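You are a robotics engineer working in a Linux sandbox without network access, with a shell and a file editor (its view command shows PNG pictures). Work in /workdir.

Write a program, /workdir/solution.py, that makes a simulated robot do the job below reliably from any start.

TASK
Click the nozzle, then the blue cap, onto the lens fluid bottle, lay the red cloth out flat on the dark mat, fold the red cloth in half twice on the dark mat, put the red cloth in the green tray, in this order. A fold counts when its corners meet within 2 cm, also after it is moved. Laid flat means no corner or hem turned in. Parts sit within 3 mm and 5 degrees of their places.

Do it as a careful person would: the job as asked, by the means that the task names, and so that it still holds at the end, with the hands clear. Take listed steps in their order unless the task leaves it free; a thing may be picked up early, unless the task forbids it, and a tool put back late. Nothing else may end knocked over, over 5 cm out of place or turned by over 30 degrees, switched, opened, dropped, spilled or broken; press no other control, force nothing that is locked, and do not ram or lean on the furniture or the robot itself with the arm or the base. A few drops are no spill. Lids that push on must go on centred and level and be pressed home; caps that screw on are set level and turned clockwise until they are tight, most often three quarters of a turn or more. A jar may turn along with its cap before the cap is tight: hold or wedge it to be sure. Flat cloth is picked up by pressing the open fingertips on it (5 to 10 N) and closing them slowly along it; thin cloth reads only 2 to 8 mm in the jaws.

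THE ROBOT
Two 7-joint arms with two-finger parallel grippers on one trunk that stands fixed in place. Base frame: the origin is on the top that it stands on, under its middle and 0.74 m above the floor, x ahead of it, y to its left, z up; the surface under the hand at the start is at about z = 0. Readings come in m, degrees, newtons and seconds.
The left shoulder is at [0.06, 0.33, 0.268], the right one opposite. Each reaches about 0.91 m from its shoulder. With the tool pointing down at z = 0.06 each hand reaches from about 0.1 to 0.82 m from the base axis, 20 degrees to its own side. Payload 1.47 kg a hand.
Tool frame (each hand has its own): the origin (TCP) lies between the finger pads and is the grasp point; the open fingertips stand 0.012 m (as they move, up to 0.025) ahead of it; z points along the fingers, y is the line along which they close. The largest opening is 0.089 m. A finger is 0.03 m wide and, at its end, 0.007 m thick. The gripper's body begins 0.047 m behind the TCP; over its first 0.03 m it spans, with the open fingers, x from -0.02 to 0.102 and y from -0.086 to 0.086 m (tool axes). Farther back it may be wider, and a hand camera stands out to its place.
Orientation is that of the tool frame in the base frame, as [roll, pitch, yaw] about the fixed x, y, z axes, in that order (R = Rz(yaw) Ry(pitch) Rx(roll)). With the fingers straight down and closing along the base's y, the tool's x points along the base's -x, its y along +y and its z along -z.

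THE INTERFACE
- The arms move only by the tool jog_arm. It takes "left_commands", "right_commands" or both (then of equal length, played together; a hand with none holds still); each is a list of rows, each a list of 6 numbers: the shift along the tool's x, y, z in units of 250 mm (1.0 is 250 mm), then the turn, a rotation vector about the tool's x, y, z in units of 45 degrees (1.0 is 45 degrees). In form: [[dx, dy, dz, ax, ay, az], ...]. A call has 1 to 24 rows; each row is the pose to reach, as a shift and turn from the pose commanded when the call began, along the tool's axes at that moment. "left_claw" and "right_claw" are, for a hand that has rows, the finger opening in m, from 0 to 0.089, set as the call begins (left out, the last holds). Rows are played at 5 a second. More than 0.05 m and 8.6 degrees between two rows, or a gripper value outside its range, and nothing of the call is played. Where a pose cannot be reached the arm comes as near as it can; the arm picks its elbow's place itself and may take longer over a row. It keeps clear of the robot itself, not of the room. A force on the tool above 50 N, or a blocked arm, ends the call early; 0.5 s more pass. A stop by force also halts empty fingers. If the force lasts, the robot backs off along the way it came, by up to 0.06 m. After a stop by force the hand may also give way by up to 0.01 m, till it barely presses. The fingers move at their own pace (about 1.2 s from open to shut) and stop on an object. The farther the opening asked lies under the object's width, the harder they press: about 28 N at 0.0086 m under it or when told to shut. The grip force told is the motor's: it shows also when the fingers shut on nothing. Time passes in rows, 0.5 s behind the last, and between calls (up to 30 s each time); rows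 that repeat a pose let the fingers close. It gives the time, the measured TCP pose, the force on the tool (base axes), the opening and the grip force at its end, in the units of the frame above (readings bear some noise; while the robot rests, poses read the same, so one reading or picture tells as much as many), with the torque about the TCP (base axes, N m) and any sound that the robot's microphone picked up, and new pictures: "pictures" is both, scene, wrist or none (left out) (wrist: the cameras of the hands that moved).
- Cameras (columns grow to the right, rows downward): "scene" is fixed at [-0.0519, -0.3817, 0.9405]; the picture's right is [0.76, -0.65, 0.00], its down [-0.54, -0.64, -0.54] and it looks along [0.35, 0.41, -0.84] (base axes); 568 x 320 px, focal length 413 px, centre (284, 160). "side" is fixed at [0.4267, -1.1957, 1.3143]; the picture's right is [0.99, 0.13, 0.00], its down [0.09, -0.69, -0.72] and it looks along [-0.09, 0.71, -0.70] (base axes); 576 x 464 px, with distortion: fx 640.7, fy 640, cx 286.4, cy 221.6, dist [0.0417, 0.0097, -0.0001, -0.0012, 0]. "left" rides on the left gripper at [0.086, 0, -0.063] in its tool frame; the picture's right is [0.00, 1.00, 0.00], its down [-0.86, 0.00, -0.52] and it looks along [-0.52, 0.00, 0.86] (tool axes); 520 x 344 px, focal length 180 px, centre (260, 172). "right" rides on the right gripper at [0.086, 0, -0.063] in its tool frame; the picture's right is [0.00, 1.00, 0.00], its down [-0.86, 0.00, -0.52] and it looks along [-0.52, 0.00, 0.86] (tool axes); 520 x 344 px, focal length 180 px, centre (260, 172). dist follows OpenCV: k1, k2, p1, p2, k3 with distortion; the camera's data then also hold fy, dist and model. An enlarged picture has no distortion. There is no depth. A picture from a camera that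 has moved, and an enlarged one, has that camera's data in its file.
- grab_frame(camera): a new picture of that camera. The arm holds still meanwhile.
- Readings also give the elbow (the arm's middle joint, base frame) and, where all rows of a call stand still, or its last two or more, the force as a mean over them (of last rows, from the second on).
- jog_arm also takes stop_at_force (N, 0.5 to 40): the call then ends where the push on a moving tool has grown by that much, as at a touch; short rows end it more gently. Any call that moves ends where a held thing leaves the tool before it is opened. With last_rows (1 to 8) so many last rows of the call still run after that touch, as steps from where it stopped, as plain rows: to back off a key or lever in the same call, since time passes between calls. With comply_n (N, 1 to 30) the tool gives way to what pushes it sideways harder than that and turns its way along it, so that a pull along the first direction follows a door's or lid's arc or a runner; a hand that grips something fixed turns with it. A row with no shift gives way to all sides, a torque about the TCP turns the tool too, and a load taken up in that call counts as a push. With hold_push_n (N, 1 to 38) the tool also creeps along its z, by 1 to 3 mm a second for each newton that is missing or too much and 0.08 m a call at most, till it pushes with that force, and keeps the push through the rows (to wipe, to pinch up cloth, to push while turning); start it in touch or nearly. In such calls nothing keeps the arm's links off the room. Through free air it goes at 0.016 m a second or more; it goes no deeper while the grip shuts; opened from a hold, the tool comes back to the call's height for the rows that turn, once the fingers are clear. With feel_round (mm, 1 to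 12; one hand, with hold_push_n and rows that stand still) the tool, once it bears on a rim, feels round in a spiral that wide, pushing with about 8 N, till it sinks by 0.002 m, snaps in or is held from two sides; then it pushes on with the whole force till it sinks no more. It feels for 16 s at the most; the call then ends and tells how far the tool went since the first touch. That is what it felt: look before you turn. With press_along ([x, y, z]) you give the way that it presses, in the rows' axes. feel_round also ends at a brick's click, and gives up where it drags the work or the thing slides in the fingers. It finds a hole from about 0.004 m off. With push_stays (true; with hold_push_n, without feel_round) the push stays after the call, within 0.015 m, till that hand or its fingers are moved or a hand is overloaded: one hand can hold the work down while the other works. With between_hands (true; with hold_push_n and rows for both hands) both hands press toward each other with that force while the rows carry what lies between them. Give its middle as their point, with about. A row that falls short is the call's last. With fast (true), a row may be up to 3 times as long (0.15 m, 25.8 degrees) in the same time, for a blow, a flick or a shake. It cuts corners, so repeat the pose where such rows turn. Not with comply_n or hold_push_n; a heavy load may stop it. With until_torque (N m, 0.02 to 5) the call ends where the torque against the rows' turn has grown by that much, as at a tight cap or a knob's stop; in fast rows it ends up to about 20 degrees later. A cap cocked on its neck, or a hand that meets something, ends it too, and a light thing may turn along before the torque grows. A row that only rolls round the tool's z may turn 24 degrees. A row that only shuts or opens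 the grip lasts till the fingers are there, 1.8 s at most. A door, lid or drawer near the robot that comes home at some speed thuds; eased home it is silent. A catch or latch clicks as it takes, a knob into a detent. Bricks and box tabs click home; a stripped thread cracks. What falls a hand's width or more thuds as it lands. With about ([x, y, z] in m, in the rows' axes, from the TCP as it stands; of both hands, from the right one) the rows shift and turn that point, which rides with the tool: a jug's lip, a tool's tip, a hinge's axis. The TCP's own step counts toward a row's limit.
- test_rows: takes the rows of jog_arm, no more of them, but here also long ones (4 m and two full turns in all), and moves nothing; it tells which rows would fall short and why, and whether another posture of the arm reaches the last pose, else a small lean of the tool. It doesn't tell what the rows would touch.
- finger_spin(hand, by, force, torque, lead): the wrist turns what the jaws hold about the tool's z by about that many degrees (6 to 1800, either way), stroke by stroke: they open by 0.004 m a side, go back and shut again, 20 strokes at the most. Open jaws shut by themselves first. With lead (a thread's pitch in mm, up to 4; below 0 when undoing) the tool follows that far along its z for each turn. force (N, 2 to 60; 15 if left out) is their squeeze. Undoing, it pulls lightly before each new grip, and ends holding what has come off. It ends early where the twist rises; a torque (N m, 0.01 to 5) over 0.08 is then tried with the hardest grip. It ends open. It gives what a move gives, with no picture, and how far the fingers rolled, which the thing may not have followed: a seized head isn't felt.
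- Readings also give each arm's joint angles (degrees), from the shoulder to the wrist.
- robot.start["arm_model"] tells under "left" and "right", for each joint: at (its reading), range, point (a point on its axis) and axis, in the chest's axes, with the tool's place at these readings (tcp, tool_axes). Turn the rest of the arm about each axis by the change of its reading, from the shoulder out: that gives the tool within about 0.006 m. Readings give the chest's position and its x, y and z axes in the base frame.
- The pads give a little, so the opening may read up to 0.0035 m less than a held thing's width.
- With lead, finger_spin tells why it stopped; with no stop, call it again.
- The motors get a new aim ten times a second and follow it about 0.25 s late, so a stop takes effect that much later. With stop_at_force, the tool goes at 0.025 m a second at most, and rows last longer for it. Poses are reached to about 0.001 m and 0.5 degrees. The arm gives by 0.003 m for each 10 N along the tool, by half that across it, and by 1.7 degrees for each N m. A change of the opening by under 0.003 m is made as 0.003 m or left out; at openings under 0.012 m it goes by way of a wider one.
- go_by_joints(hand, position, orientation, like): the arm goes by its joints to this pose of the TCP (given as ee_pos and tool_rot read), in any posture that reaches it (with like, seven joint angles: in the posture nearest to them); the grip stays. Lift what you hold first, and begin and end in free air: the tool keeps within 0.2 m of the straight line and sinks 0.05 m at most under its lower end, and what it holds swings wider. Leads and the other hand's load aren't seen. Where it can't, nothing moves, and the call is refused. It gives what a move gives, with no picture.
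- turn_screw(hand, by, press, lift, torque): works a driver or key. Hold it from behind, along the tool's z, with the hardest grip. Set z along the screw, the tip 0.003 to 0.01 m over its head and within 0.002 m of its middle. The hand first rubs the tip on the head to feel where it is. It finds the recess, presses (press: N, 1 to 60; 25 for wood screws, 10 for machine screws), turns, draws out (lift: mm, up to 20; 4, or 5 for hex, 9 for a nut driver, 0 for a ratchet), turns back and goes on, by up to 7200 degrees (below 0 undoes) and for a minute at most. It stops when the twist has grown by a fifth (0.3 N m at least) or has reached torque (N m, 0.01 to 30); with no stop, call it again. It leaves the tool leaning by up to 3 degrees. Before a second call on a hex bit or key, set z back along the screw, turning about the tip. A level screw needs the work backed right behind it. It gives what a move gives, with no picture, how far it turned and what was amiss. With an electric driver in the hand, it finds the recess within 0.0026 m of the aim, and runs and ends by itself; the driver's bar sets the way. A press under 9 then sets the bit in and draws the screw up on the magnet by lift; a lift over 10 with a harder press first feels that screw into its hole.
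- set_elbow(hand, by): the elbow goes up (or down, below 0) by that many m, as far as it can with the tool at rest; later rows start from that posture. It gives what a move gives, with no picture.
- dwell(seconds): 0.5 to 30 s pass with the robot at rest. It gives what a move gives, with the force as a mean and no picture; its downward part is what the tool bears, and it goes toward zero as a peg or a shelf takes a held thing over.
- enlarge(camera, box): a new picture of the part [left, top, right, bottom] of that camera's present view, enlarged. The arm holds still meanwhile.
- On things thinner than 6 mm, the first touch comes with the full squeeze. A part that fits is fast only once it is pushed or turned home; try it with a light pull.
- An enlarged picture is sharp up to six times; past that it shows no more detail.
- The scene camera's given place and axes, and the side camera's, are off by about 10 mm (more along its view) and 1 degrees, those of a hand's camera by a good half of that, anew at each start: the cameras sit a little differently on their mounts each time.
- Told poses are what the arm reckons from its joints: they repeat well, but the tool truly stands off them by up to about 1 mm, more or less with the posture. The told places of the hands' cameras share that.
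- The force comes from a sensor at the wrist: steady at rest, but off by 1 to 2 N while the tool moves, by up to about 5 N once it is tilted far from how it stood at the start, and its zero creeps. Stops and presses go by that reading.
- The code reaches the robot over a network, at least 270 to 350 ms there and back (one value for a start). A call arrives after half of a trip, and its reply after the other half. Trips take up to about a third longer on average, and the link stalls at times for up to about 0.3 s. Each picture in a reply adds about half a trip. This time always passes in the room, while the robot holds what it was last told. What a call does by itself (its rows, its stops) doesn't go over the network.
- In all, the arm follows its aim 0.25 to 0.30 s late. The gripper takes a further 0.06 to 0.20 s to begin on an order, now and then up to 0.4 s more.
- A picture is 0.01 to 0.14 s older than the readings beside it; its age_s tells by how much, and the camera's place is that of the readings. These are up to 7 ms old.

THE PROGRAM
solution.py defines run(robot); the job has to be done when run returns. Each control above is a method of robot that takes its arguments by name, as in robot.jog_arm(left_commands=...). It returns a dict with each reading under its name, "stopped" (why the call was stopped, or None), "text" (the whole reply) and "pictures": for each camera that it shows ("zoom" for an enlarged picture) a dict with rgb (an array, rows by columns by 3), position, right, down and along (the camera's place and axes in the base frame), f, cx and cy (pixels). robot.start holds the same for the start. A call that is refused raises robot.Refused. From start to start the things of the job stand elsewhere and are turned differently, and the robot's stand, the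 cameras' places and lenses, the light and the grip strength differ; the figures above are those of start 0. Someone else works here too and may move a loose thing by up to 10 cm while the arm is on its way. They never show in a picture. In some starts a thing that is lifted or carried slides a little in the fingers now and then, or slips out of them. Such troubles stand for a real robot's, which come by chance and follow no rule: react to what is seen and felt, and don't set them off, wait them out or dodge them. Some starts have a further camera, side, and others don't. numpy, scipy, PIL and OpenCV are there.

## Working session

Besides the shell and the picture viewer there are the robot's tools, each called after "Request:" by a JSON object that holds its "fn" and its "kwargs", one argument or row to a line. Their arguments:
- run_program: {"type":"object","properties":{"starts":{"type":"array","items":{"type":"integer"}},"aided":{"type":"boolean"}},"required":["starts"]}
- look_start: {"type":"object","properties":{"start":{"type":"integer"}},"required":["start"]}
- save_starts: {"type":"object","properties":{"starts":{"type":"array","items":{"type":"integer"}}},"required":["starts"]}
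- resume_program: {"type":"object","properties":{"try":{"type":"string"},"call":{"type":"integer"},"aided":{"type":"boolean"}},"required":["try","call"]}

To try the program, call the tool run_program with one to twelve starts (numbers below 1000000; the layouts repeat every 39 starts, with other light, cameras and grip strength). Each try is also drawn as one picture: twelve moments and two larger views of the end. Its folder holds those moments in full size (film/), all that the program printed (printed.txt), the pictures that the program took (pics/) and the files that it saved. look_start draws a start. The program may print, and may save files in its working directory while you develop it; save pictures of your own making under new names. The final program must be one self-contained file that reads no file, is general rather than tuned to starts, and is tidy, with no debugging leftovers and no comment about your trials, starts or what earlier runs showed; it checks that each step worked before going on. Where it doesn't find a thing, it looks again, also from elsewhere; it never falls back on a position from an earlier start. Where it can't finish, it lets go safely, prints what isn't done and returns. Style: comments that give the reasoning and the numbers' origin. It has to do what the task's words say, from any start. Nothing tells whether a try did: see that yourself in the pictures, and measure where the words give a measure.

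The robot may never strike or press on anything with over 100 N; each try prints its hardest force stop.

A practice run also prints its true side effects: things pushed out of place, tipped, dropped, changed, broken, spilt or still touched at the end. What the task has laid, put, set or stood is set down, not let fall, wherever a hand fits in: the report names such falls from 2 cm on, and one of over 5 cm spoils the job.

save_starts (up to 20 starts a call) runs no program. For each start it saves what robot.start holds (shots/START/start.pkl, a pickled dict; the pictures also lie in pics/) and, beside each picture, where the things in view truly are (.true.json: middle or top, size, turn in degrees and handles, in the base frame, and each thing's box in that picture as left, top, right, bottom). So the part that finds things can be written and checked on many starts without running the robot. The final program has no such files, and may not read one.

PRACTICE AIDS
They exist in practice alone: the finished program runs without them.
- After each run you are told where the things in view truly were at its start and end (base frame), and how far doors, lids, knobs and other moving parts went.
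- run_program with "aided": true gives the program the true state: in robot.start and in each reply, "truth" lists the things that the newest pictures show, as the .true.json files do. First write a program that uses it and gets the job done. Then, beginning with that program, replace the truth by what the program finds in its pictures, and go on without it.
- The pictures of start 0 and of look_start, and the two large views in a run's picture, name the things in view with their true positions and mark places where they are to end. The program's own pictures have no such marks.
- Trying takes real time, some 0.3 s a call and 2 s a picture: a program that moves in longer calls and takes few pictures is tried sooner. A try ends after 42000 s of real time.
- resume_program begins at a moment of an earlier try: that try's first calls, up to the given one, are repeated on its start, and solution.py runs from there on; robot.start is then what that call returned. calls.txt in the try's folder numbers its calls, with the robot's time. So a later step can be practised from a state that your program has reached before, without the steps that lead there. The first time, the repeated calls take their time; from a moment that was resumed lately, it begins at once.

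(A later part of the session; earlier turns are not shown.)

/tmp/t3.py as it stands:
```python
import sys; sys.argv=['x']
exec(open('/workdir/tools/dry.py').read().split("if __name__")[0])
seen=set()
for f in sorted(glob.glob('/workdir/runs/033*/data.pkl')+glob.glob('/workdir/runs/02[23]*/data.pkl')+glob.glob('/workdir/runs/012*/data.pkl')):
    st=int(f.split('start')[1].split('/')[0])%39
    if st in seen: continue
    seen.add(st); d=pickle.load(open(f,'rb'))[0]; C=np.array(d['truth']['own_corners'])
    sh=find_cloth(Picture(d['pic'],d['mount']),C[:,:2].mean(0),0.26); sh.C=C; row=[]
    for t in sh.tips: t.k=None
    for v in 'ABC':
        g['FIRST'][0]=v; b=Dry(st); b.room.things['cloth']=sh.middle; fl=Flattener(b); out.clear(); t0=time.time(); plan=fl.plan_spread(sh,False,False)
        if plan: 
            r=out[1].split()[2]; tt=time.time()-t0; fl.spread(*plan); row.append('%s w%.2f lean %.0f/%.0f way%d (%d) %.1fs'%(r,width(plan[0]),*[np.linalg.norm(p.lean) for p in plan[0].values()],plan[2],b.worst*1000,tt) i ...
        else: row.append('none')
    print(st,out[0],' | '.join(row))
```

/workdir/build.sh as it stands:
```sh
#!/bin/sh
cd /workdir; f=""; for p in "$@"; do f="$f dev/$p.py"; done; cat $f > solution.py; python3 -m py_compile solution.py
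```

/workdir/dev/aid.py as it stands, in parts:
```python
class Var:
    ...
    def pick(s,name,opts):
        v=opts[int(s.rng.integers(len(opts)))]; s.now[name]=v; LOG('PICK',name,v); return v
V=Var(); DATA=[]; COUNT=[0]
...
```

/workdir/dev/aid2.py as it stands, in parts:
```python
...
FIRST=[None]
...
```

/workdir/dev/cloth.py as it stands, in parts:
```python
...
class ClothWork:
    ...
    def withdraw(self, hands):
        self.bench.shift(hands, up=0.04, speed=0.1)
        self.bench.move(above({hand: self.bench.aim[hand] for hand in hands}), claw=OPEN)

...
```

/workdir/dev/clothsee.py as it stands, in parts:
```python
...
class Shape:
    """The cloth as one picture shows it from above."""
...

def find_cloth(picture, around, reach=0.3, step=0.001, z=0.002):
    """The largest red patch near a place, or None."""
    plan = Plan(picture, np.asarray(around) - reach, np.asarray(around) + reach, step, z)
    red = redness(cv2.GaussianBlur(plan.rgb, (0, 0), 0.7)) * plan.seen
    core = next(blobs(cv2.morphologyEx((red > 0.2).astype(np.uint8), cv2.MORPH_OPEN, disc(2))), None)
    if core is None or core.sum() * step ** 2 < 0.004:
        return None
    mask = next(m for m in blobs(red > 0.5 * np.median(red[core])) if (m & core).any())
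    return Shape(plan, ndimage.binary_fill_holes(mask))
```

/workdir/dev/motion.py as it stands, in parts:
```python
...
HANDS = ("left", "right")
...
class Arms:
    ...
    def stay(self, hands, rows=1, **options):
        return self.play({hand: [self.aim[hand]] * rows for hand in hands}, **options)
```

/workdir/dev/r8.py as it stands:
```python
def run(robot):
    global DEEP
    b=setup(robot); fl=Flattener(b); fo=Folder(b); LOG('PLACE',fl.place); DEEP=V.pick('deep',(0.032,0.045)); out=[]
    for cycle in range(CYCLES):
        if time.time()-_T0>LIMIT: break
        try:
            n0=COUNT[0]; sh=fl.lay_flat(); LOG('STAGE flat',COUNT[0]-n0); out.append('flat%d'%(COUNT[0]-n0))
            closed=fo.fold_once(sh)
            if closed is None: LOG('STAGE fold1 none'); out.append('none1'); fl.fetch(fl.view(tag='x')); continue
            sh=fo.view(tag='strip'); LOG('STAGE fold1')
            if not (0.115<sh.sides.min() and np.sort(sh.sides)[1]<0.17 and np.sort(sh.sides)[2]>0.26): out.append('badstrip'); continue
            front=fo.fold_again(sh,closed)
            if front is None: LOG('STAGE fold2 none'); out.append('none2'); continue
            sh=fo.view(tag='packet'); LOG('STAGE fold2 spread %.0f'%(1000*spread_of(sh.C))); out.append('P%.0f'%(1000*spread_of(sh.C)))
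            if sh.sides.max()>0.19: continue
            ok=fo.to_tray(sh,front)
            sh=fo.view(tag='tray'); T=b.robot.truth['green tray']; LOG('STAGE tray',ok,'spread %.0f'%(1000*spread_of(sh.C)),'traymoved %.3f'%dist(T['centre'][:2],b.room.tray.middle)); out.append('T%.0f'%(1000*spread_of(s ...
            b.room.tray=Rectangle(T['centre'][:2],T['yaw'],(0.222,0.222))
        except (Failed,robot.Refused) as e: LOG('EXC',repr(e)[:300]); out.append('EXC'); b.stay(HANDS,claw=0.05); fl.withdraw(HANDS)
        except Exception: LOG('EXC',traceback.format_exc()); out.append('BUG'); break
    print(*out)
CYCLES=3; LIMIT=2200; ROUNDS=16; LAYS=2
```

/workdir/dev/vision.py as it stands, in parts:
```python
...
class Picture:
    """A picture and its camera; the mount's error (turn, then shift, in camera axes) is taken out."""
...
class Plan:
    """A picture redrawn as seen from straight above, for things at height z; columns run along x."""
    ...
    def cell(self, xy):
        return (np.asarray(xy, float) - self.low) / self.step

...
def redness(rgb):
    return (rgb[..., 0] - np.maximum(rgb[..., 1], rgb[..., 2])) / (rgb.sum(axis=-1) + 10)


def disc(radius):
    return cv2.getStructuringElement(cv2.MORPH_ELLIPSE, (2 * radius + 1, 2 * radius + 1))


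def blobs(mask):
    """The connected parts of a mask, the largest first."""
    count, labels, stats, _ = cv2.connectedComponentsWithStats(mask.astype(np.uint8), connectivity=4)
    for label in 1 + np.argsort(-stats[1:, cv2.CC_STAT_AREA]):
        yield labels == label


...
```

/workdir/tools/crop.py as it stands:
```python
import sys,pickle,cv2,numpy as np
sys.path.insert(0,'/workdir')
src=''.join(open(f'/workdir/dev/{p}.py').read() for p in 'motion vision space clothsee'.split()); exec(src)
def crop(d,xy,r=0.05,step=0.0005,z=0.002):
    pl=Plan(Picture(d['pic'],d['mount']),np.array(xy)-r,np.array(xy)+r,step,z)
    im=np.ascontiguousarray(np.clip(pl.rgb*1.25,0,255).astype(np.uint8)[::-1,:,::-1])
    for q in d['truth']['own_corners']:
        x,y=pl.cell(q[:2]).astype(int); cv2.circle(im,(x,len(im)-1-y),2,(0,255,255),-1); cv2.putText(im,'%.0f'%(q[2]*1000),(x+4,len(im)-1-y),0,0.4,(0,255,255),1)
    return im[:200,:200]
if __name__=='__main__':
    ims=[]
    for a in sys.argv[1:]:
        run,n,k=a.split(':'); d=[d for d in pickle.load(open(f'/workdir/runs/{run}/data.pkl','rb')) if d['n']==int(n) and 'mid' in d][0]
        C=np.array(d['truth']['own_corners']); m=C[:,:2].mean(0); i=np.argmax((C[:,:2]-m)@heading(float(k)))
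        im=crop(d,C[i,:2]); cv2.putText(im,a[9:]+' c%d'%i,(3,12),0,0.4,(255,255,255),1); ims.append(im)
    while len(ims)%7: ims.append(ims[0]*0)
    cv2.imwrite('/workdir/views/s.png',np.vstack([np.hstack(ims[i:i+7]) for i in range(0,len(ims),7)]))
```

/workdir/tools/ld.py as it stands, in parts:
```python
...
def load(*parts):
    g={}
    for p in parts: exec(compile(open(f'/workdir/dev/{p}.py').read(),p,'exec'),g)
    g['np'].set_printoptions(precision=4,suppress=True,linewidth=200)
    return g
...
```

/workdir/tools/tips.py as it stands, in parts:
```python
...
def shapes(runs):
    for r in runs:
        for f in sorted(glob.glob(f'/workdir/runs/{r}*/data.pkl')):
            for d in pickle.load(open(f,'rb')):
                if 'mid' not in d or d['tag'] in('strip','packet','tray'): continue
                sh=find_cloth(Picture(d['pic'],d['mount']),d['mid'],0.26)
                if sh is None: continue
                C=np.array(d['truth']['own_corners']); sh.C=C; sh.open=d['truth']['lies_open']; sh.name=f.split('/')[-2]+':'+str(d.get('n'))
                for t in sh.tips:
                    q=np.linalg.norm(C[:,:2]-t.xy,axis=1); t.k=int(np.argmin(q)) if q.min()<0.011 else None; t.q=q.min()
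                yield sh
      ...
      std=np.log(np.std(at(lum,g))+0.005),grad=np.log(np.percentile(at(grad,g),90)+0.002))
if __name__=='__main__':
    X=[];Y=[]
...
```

View /workdir/views/s.png

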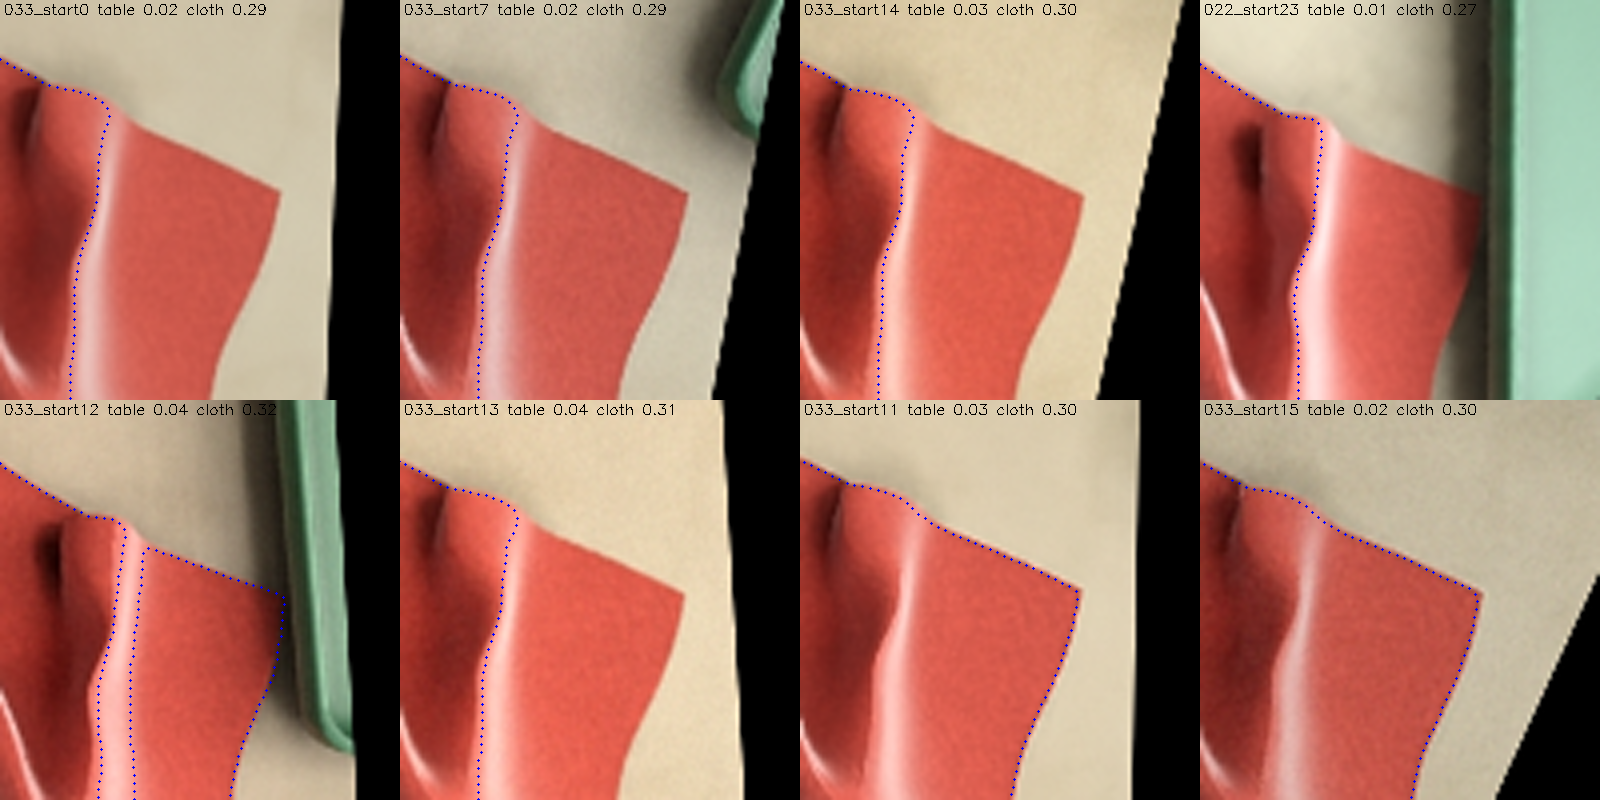

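```bash
cd /workdir && cat tools/tips.py; python3 - <<'E'
s=open('dev/clothsee.py').read()
a=s.index('def find_cloth')
s=s[:a]+'''def find_cloth(picture, around, reach=0.3, step=0.001, z=0.002):
    """The largest red patch near a place, or None."""
    plan = Plan(picture, np.asarray(around) - reach, np.asarray(around) + reach, step, z)
    rgb = cv2.GaussianBlur(plan.rgb, (0, 0), 0.7)
    red = redness(rgb) * plan.seen
    core = next(blobs(cv2.morphologyEx((red > 0.2).astype(np.uint8), cv2.MORPH_OPEN, disc(2))), None)
    if core is None or core.sum() * step ** 2 < 0.004:
        return None
    mask = red > 0.5 * np.median(red[core])
    # Where the cloth slopes away from the camera it shines pale pink, while the table is yellowish.
    r, g, b = np.moveaxis(rgb, -1, 0)
    pink = (r - g - np.abs(g - b) > 0.06 * r) & (g > 1.2 * np.median(g[core])) & plan.seen
    mask |= pink & (ndimage.distance_transform_edt(~mask) * step < 0.008)
    mask = cv2.morphologyEx(mask.astype(np.uint8), cv2.MORPH_CLOSE, disc(2))
    return Shape(plan, ndimage.binary_fill_holes(next(m for m in blobs(mask) if (m & core).any())))
'''
open('dev/clothsee.py','w').write(s)
E
python3 - <<'E'
import sys,glob,pickle; sys.argv=['x']
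exec(open('/workdir/tools/crop.py').read().split("if __name__")[0])
ims=[]
for run,n in (('033_start0',0),('033_start7',0),('022_start23',0),('033_start12',0),('033_start9',0),('033_start9',11),('033_start12',4),('033_start0',8),('033_start11',24),('033_start14',14),('033_start16',2),('033_start13',0)):
    d=pickle.load(open(f'/workdir/runs/{run}/data.pkl','rb'))[n]; C=np.array(d['truth']['own_corners'])
    sh=find_cloth(Picture(d['pic'],d['mount']),d.get('mid',C[:,:2].mean(0)),0.2); pl=sh.plan
    im=np.ascontiguousarray(np.clip(pl.rgb,0,255).astype(np.uint8)[:400,:400,::-1])
    for q in sh.line[::2]: u,v=pl.cell(q).round().astype(int); im[min(v,399),min(u,399)]=(255,255,0)
    im=np.ascontiguousarray(im[::-1])
    for t in sh.tips: u,v=pl.cell(t.xy).astype(int); cv2.putText(im,'%.0f'%(t.chance*100),(u,400-v),0,0.45,(0,255,0),1)
    ims.append(im)
cv2.imwrite('/workdir/views/s.png',np.vstack([np.hstack(ims[i:i+4]) for i in range(0,len(ims),4)]))
E
```

```text
import sys; sys.path.insert(0,'/workdir/tools')
from crop import *
import glob
def shapes(runs):
    for r in runs:
        for f in sorted(glob.glob(f'/workdir/runs/{r}*/data.pkl')):
            for d in pickle.load(open(f,'rb')):
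                if 'mid' not in d or d['tag'] in('strip','packet','tray'): continue
                sh=find_cloth(Picture(d['pic'],d['mount']),d['mid'],0.26)
                if sh is None: continue
                C=np.array(d['truth']['own_corners']); sh.C=C; sh.open=d['truth']['lies_open']; sh.name=f.split('/')[-2]+':'+str(d.get('n'))
                for t in sh.tips:
                    q=np.linalg.norm(C[:,:2]-t.xy,axis=1); t.k=int(np.argmin(q)) if q.min()<0.011 else None; t.q=q.min()
                yield sh
def feats(sh,t):
    lum=np.log(sh.plan.rgb[...,0]+5); pale=redness(sh.plan.rgb)
    def at(img,pts):
        c=sh.plan.cell(pts); return ndimage.map_coordinates(img,[c[...,1],c[...,0]],order=1)
    n=len(sh.line); runs=[]; rims=[]; pal=[]
    for way,arm in zip((1,-1),t.arms):
        pts=sh.line[(t.index+way*np.arange(3,150))%n]; off=np.abs((pts-t.xy)@left_of(arm)); ok=off<0.003+0.12*np.arange(3,150)*0.002
        runs.append((np.argmin(ok) if not ok.all() else 147)*0.002)
        p=pts[1:18]; inw=left_of(arm)*way
        rims.append(np.mean(at(lum,p+inw*0.003)-at(lum,p+inw*0.009))); pal.append(np.mean(at(pale,p+inw*0.008)-at(pale,p+inw*0.002)))
    g=np.array([t.xy+t.arms[0]*a+t.arms[1]*b for a in np.arange(0.004,0.035,0.003) for b in np.arange(0.004,0.035,0.003)])
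    grad=np.hypot(ndimage.gaussian_filter(lum,1.2,order=(0,1)),ndimage.gaussian_filter(lum,1.2,order=(1,0)))
    return dict(ang=min(abs(t.angle-88),40),blunt=min(t.blunt,0.008)*1000,bend=min(t.bend,0.002)*1000,runmin=np.log(min(runs)+0.01),runmax=np.log(max(runs)+0.01),rim=max(np.abs(rims))*10,pale=max(pal)*10,
      std=np.log(np.std(at(lum,g))+0.005),grad=np.log(np.percentile(at(grad,g),90)+0.002))
if __name__=='__main__':
    X=[];Y=[]
    for sh in shapes(['011','012','022','023']):
        if sh.open>0.85: continue
        for t in sh.tips: f=feats(sh,t); X.append(list(f.values())); Y.append(t.k is not None)
    pickle.dump((list(f),np.array(X),np.array(Y)),open('/tmp/tips.pkl','wb'))
```

View /workdir/views/s.png

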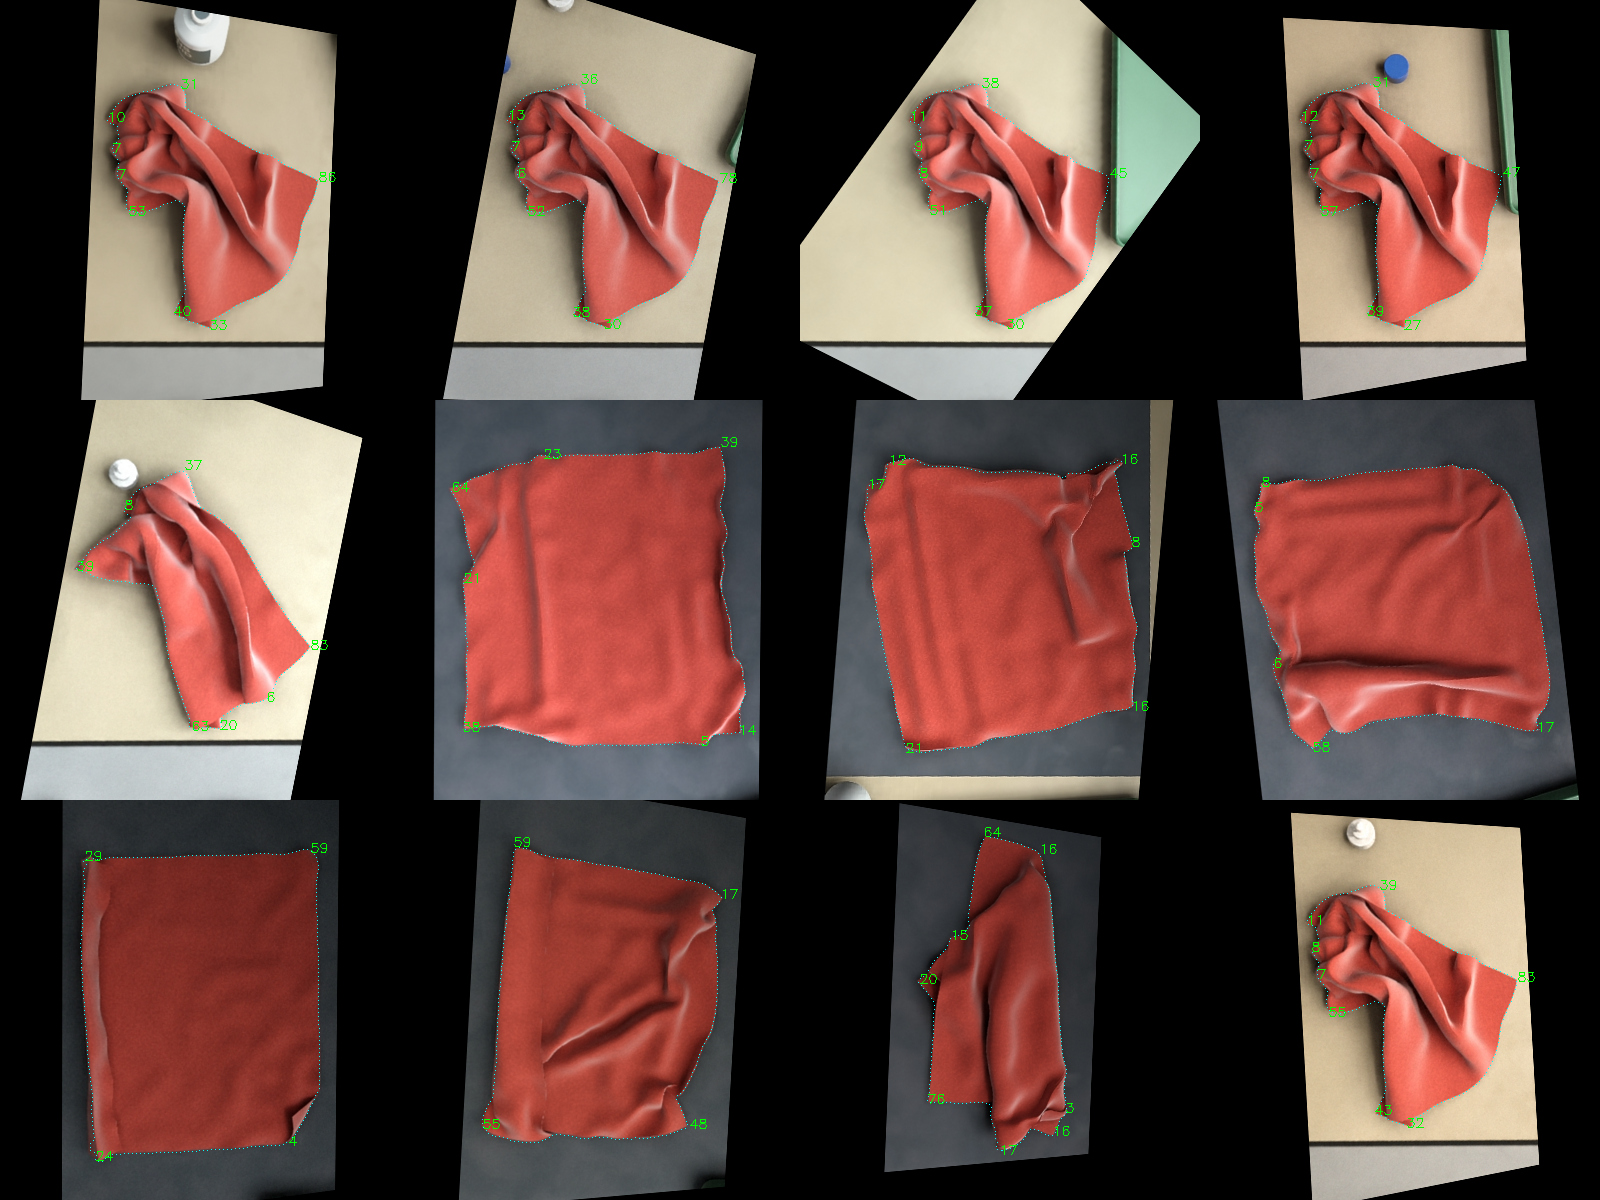

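```bash
cd /workdir && python3 - <<'E'
s=open('dev/r8.py').read()
s=s.replace("out=[]\n","out=[]; FIRST[0]=V.pick('first','ABC')\n",1).replace("CYCLES=3; LIMIT=2200; ROUNDS=16; LAYS=2","CYCLES=2; LIMIT=800; ROUNDS=9; LAYS=2")
s=s.replace("out.append('EXC'); b.stay(HANDS,claw=0.05); fl.withdraw(HANDS)","out.append('EXC'); break")
open('dev/r8.py','w').write(s)
E
./build.sh motion vision space clothsee bench cloth flatten fold devtools aid aid2 r8; timeout 550 python3 /tmp/t3.py; cat > tools/flow.py <<'E'
import sys,glob,re
for d in sorted(glob.glob(f'/workdir/runs/{sys.argv[1]}*'),key=lambda d:(len(d),d)):
    o=[]
    for l in open(d+'/log.txt'):
        w=l.split()
        if not w: continue
        if w[0]=='LOOK': o.append('| %.2f'%float(w[w.index('open')+1]))
        elif w[0]=='PAIR': o.append('p'+w[1][0]+w[2][0]+('o' if w[-1]=='True' else ''))
        elif w[0]=='SWEEP': o.append('x' if float(w[2])<0 else 'sw')
        elif w[0]=='PINCH': o.append('('+' '.join('%.0f'%(float(x)*1e4) for x in re.findall(r"t', ([0-9.]+)",l))+')')
        elif w[0]=='TAUT': o.append('t'+w[1][2:4])
        elif w[0]=='PICK' and w[1] in('first','deep'): o.append(w[2])
        elif w[0]=='PICK' and w[1]=='pre': o.append('P' if w[2]=='1' else 'L')
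        elif w[0]=='EXC': o.append('EXC')
        elif w[0]=='STAGE': o.append('<'+' '.join(w[1:])+'>')
    print(d.split('start')[1]+':',re.sub(r'(x ){2,}','xx ',' '.join(o)))
E
```

```text
1 C3 99 0.8 - | B w0.20 lean 0/3 way1 (5) 0.1s | C w0.15 lean 0/3 way1 (5) 0.2s
16 C3 95 0.85 - | B w0.19 lean 0/0 way1 (5) 0.1s | C w0.15 lean 0/0 way1 (4) 0.2s
19 C3 91 0.83 A w0.11 lean 9/0 way1 (8) 0.2s | B w0.18 lean 0/0 way1 (0) 0.2s | C w0.16 lean 0/12 way1 (8) 0.2s
2 C3 89 0.83 A w0.12 lean 9/0 way1 (3) 0.2s | - | -
21 C3 97 0.66 - | B w0.16 lean 12/0 way1 (9) 0.2s | -
3 C3 96 0.6 A w0.13 lean 0/0 way1 (5) 0.1s | - | -
4 C3 93 0.86 A w0.09 lean 0/12 way1 (4) 0.2s | B w0.19 lean 0/0 way1 (5) 0.1s | C w0.17 lean 0/12 way1 (2) 0.2s
6 C3 93 0.85 - | - | C w0.16 lean 12/12 way1 (-4) 0.3s
7 C3 96 0.79 A w0.14 lean 0/6 way1 (7) 0.1s | B w0.18 lean 0/12 way1 (8) 0.2s | C w0.16 lean 12/0 way1 (9) 0.2s
9 C3 95 0.83 A w0.11 lean 24/0 way1 (3) 0.1s | B w0.20 lean 0/0 way1 (11) 0.1s | C w0.16 lean 0/12 way1 (-1) 0.2s
0 C3 95 0.87 A w0.16 lean 0/0 way1 (11) 0.1s | - | C w0.16 lean 0/0 way1 (-9) 0.2s
13 C3 96 0.81 A w0.14 lean 0/9 way1 (4) 0.1s | B w0.15 lean 12/0 way1 (8) 0.2s | C w0.16 lean 0/0 way1 (3) 0.2s
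22 C3 94 0.85 A w0.10 lean 0/12 way1 (5) 0.2s | B w0.17 lean 0/0 way1 (-10) 0.3s | C w0.16 lean 0/12 way1 (-10) 0.2s
23 C3 99 0.5 A w0.15 lean 27/0 way1 (6) 0.2s | - | -
26 C3 95 0.72 A w0.16 lean 0/0 way1 (13) 0.2s | B w0.18 lean 12/0 way1 (9) 0.2s | C w0.16 lean 12/0 way1 (9) 0.2s
30 C3 66 0.5 none | none | none
5 C3 95 0.82 A w0.09 lean 0/9 way1 (4) 0.2s | B w0.19 lean 0/0 way1 (5) 0.1s | C w0.16 lean 0/12 way1 (-2) 0.2s
8 C3 96 0.79 A w0.16 lean 0/0 way1 (13) 0.1s | B w0.18 lean 0/12 way1 (8) 0.2s | C w0.16 lean 12/0 way1 (5) 0.2s
10 C3 93 0.85 A w0.12 lean 0/24 way1 (1) 0.2s | B w0.17 lean 0/0 way1 (5) 0.2s | C w0.18 lean 12/0 way1 (5) 0.2s
11 C3 96 0.83 A w0.16 lean 0/0 way1 (11) 0.1s | B w0.17 lean 0/0 way1 (8) 0.2s | C w0.16 lean 12/0 way1 (3) 0.2s
12 C3 98 0.5 A w0.14 lean 0/9 way1 (5) 0.1s | - | -
14 C3 95 0.83 A w0.14 lean 9/0 way1 (12) 0.1s | B w0.16 lean 0/12 way1 (2) 0.1s | C w0.16 lean 0/12 way1 (7) 0.2s
15 C3 95 0.79 A w0.15 lean 9/0 way1 (13) 0.2s | - | -
```

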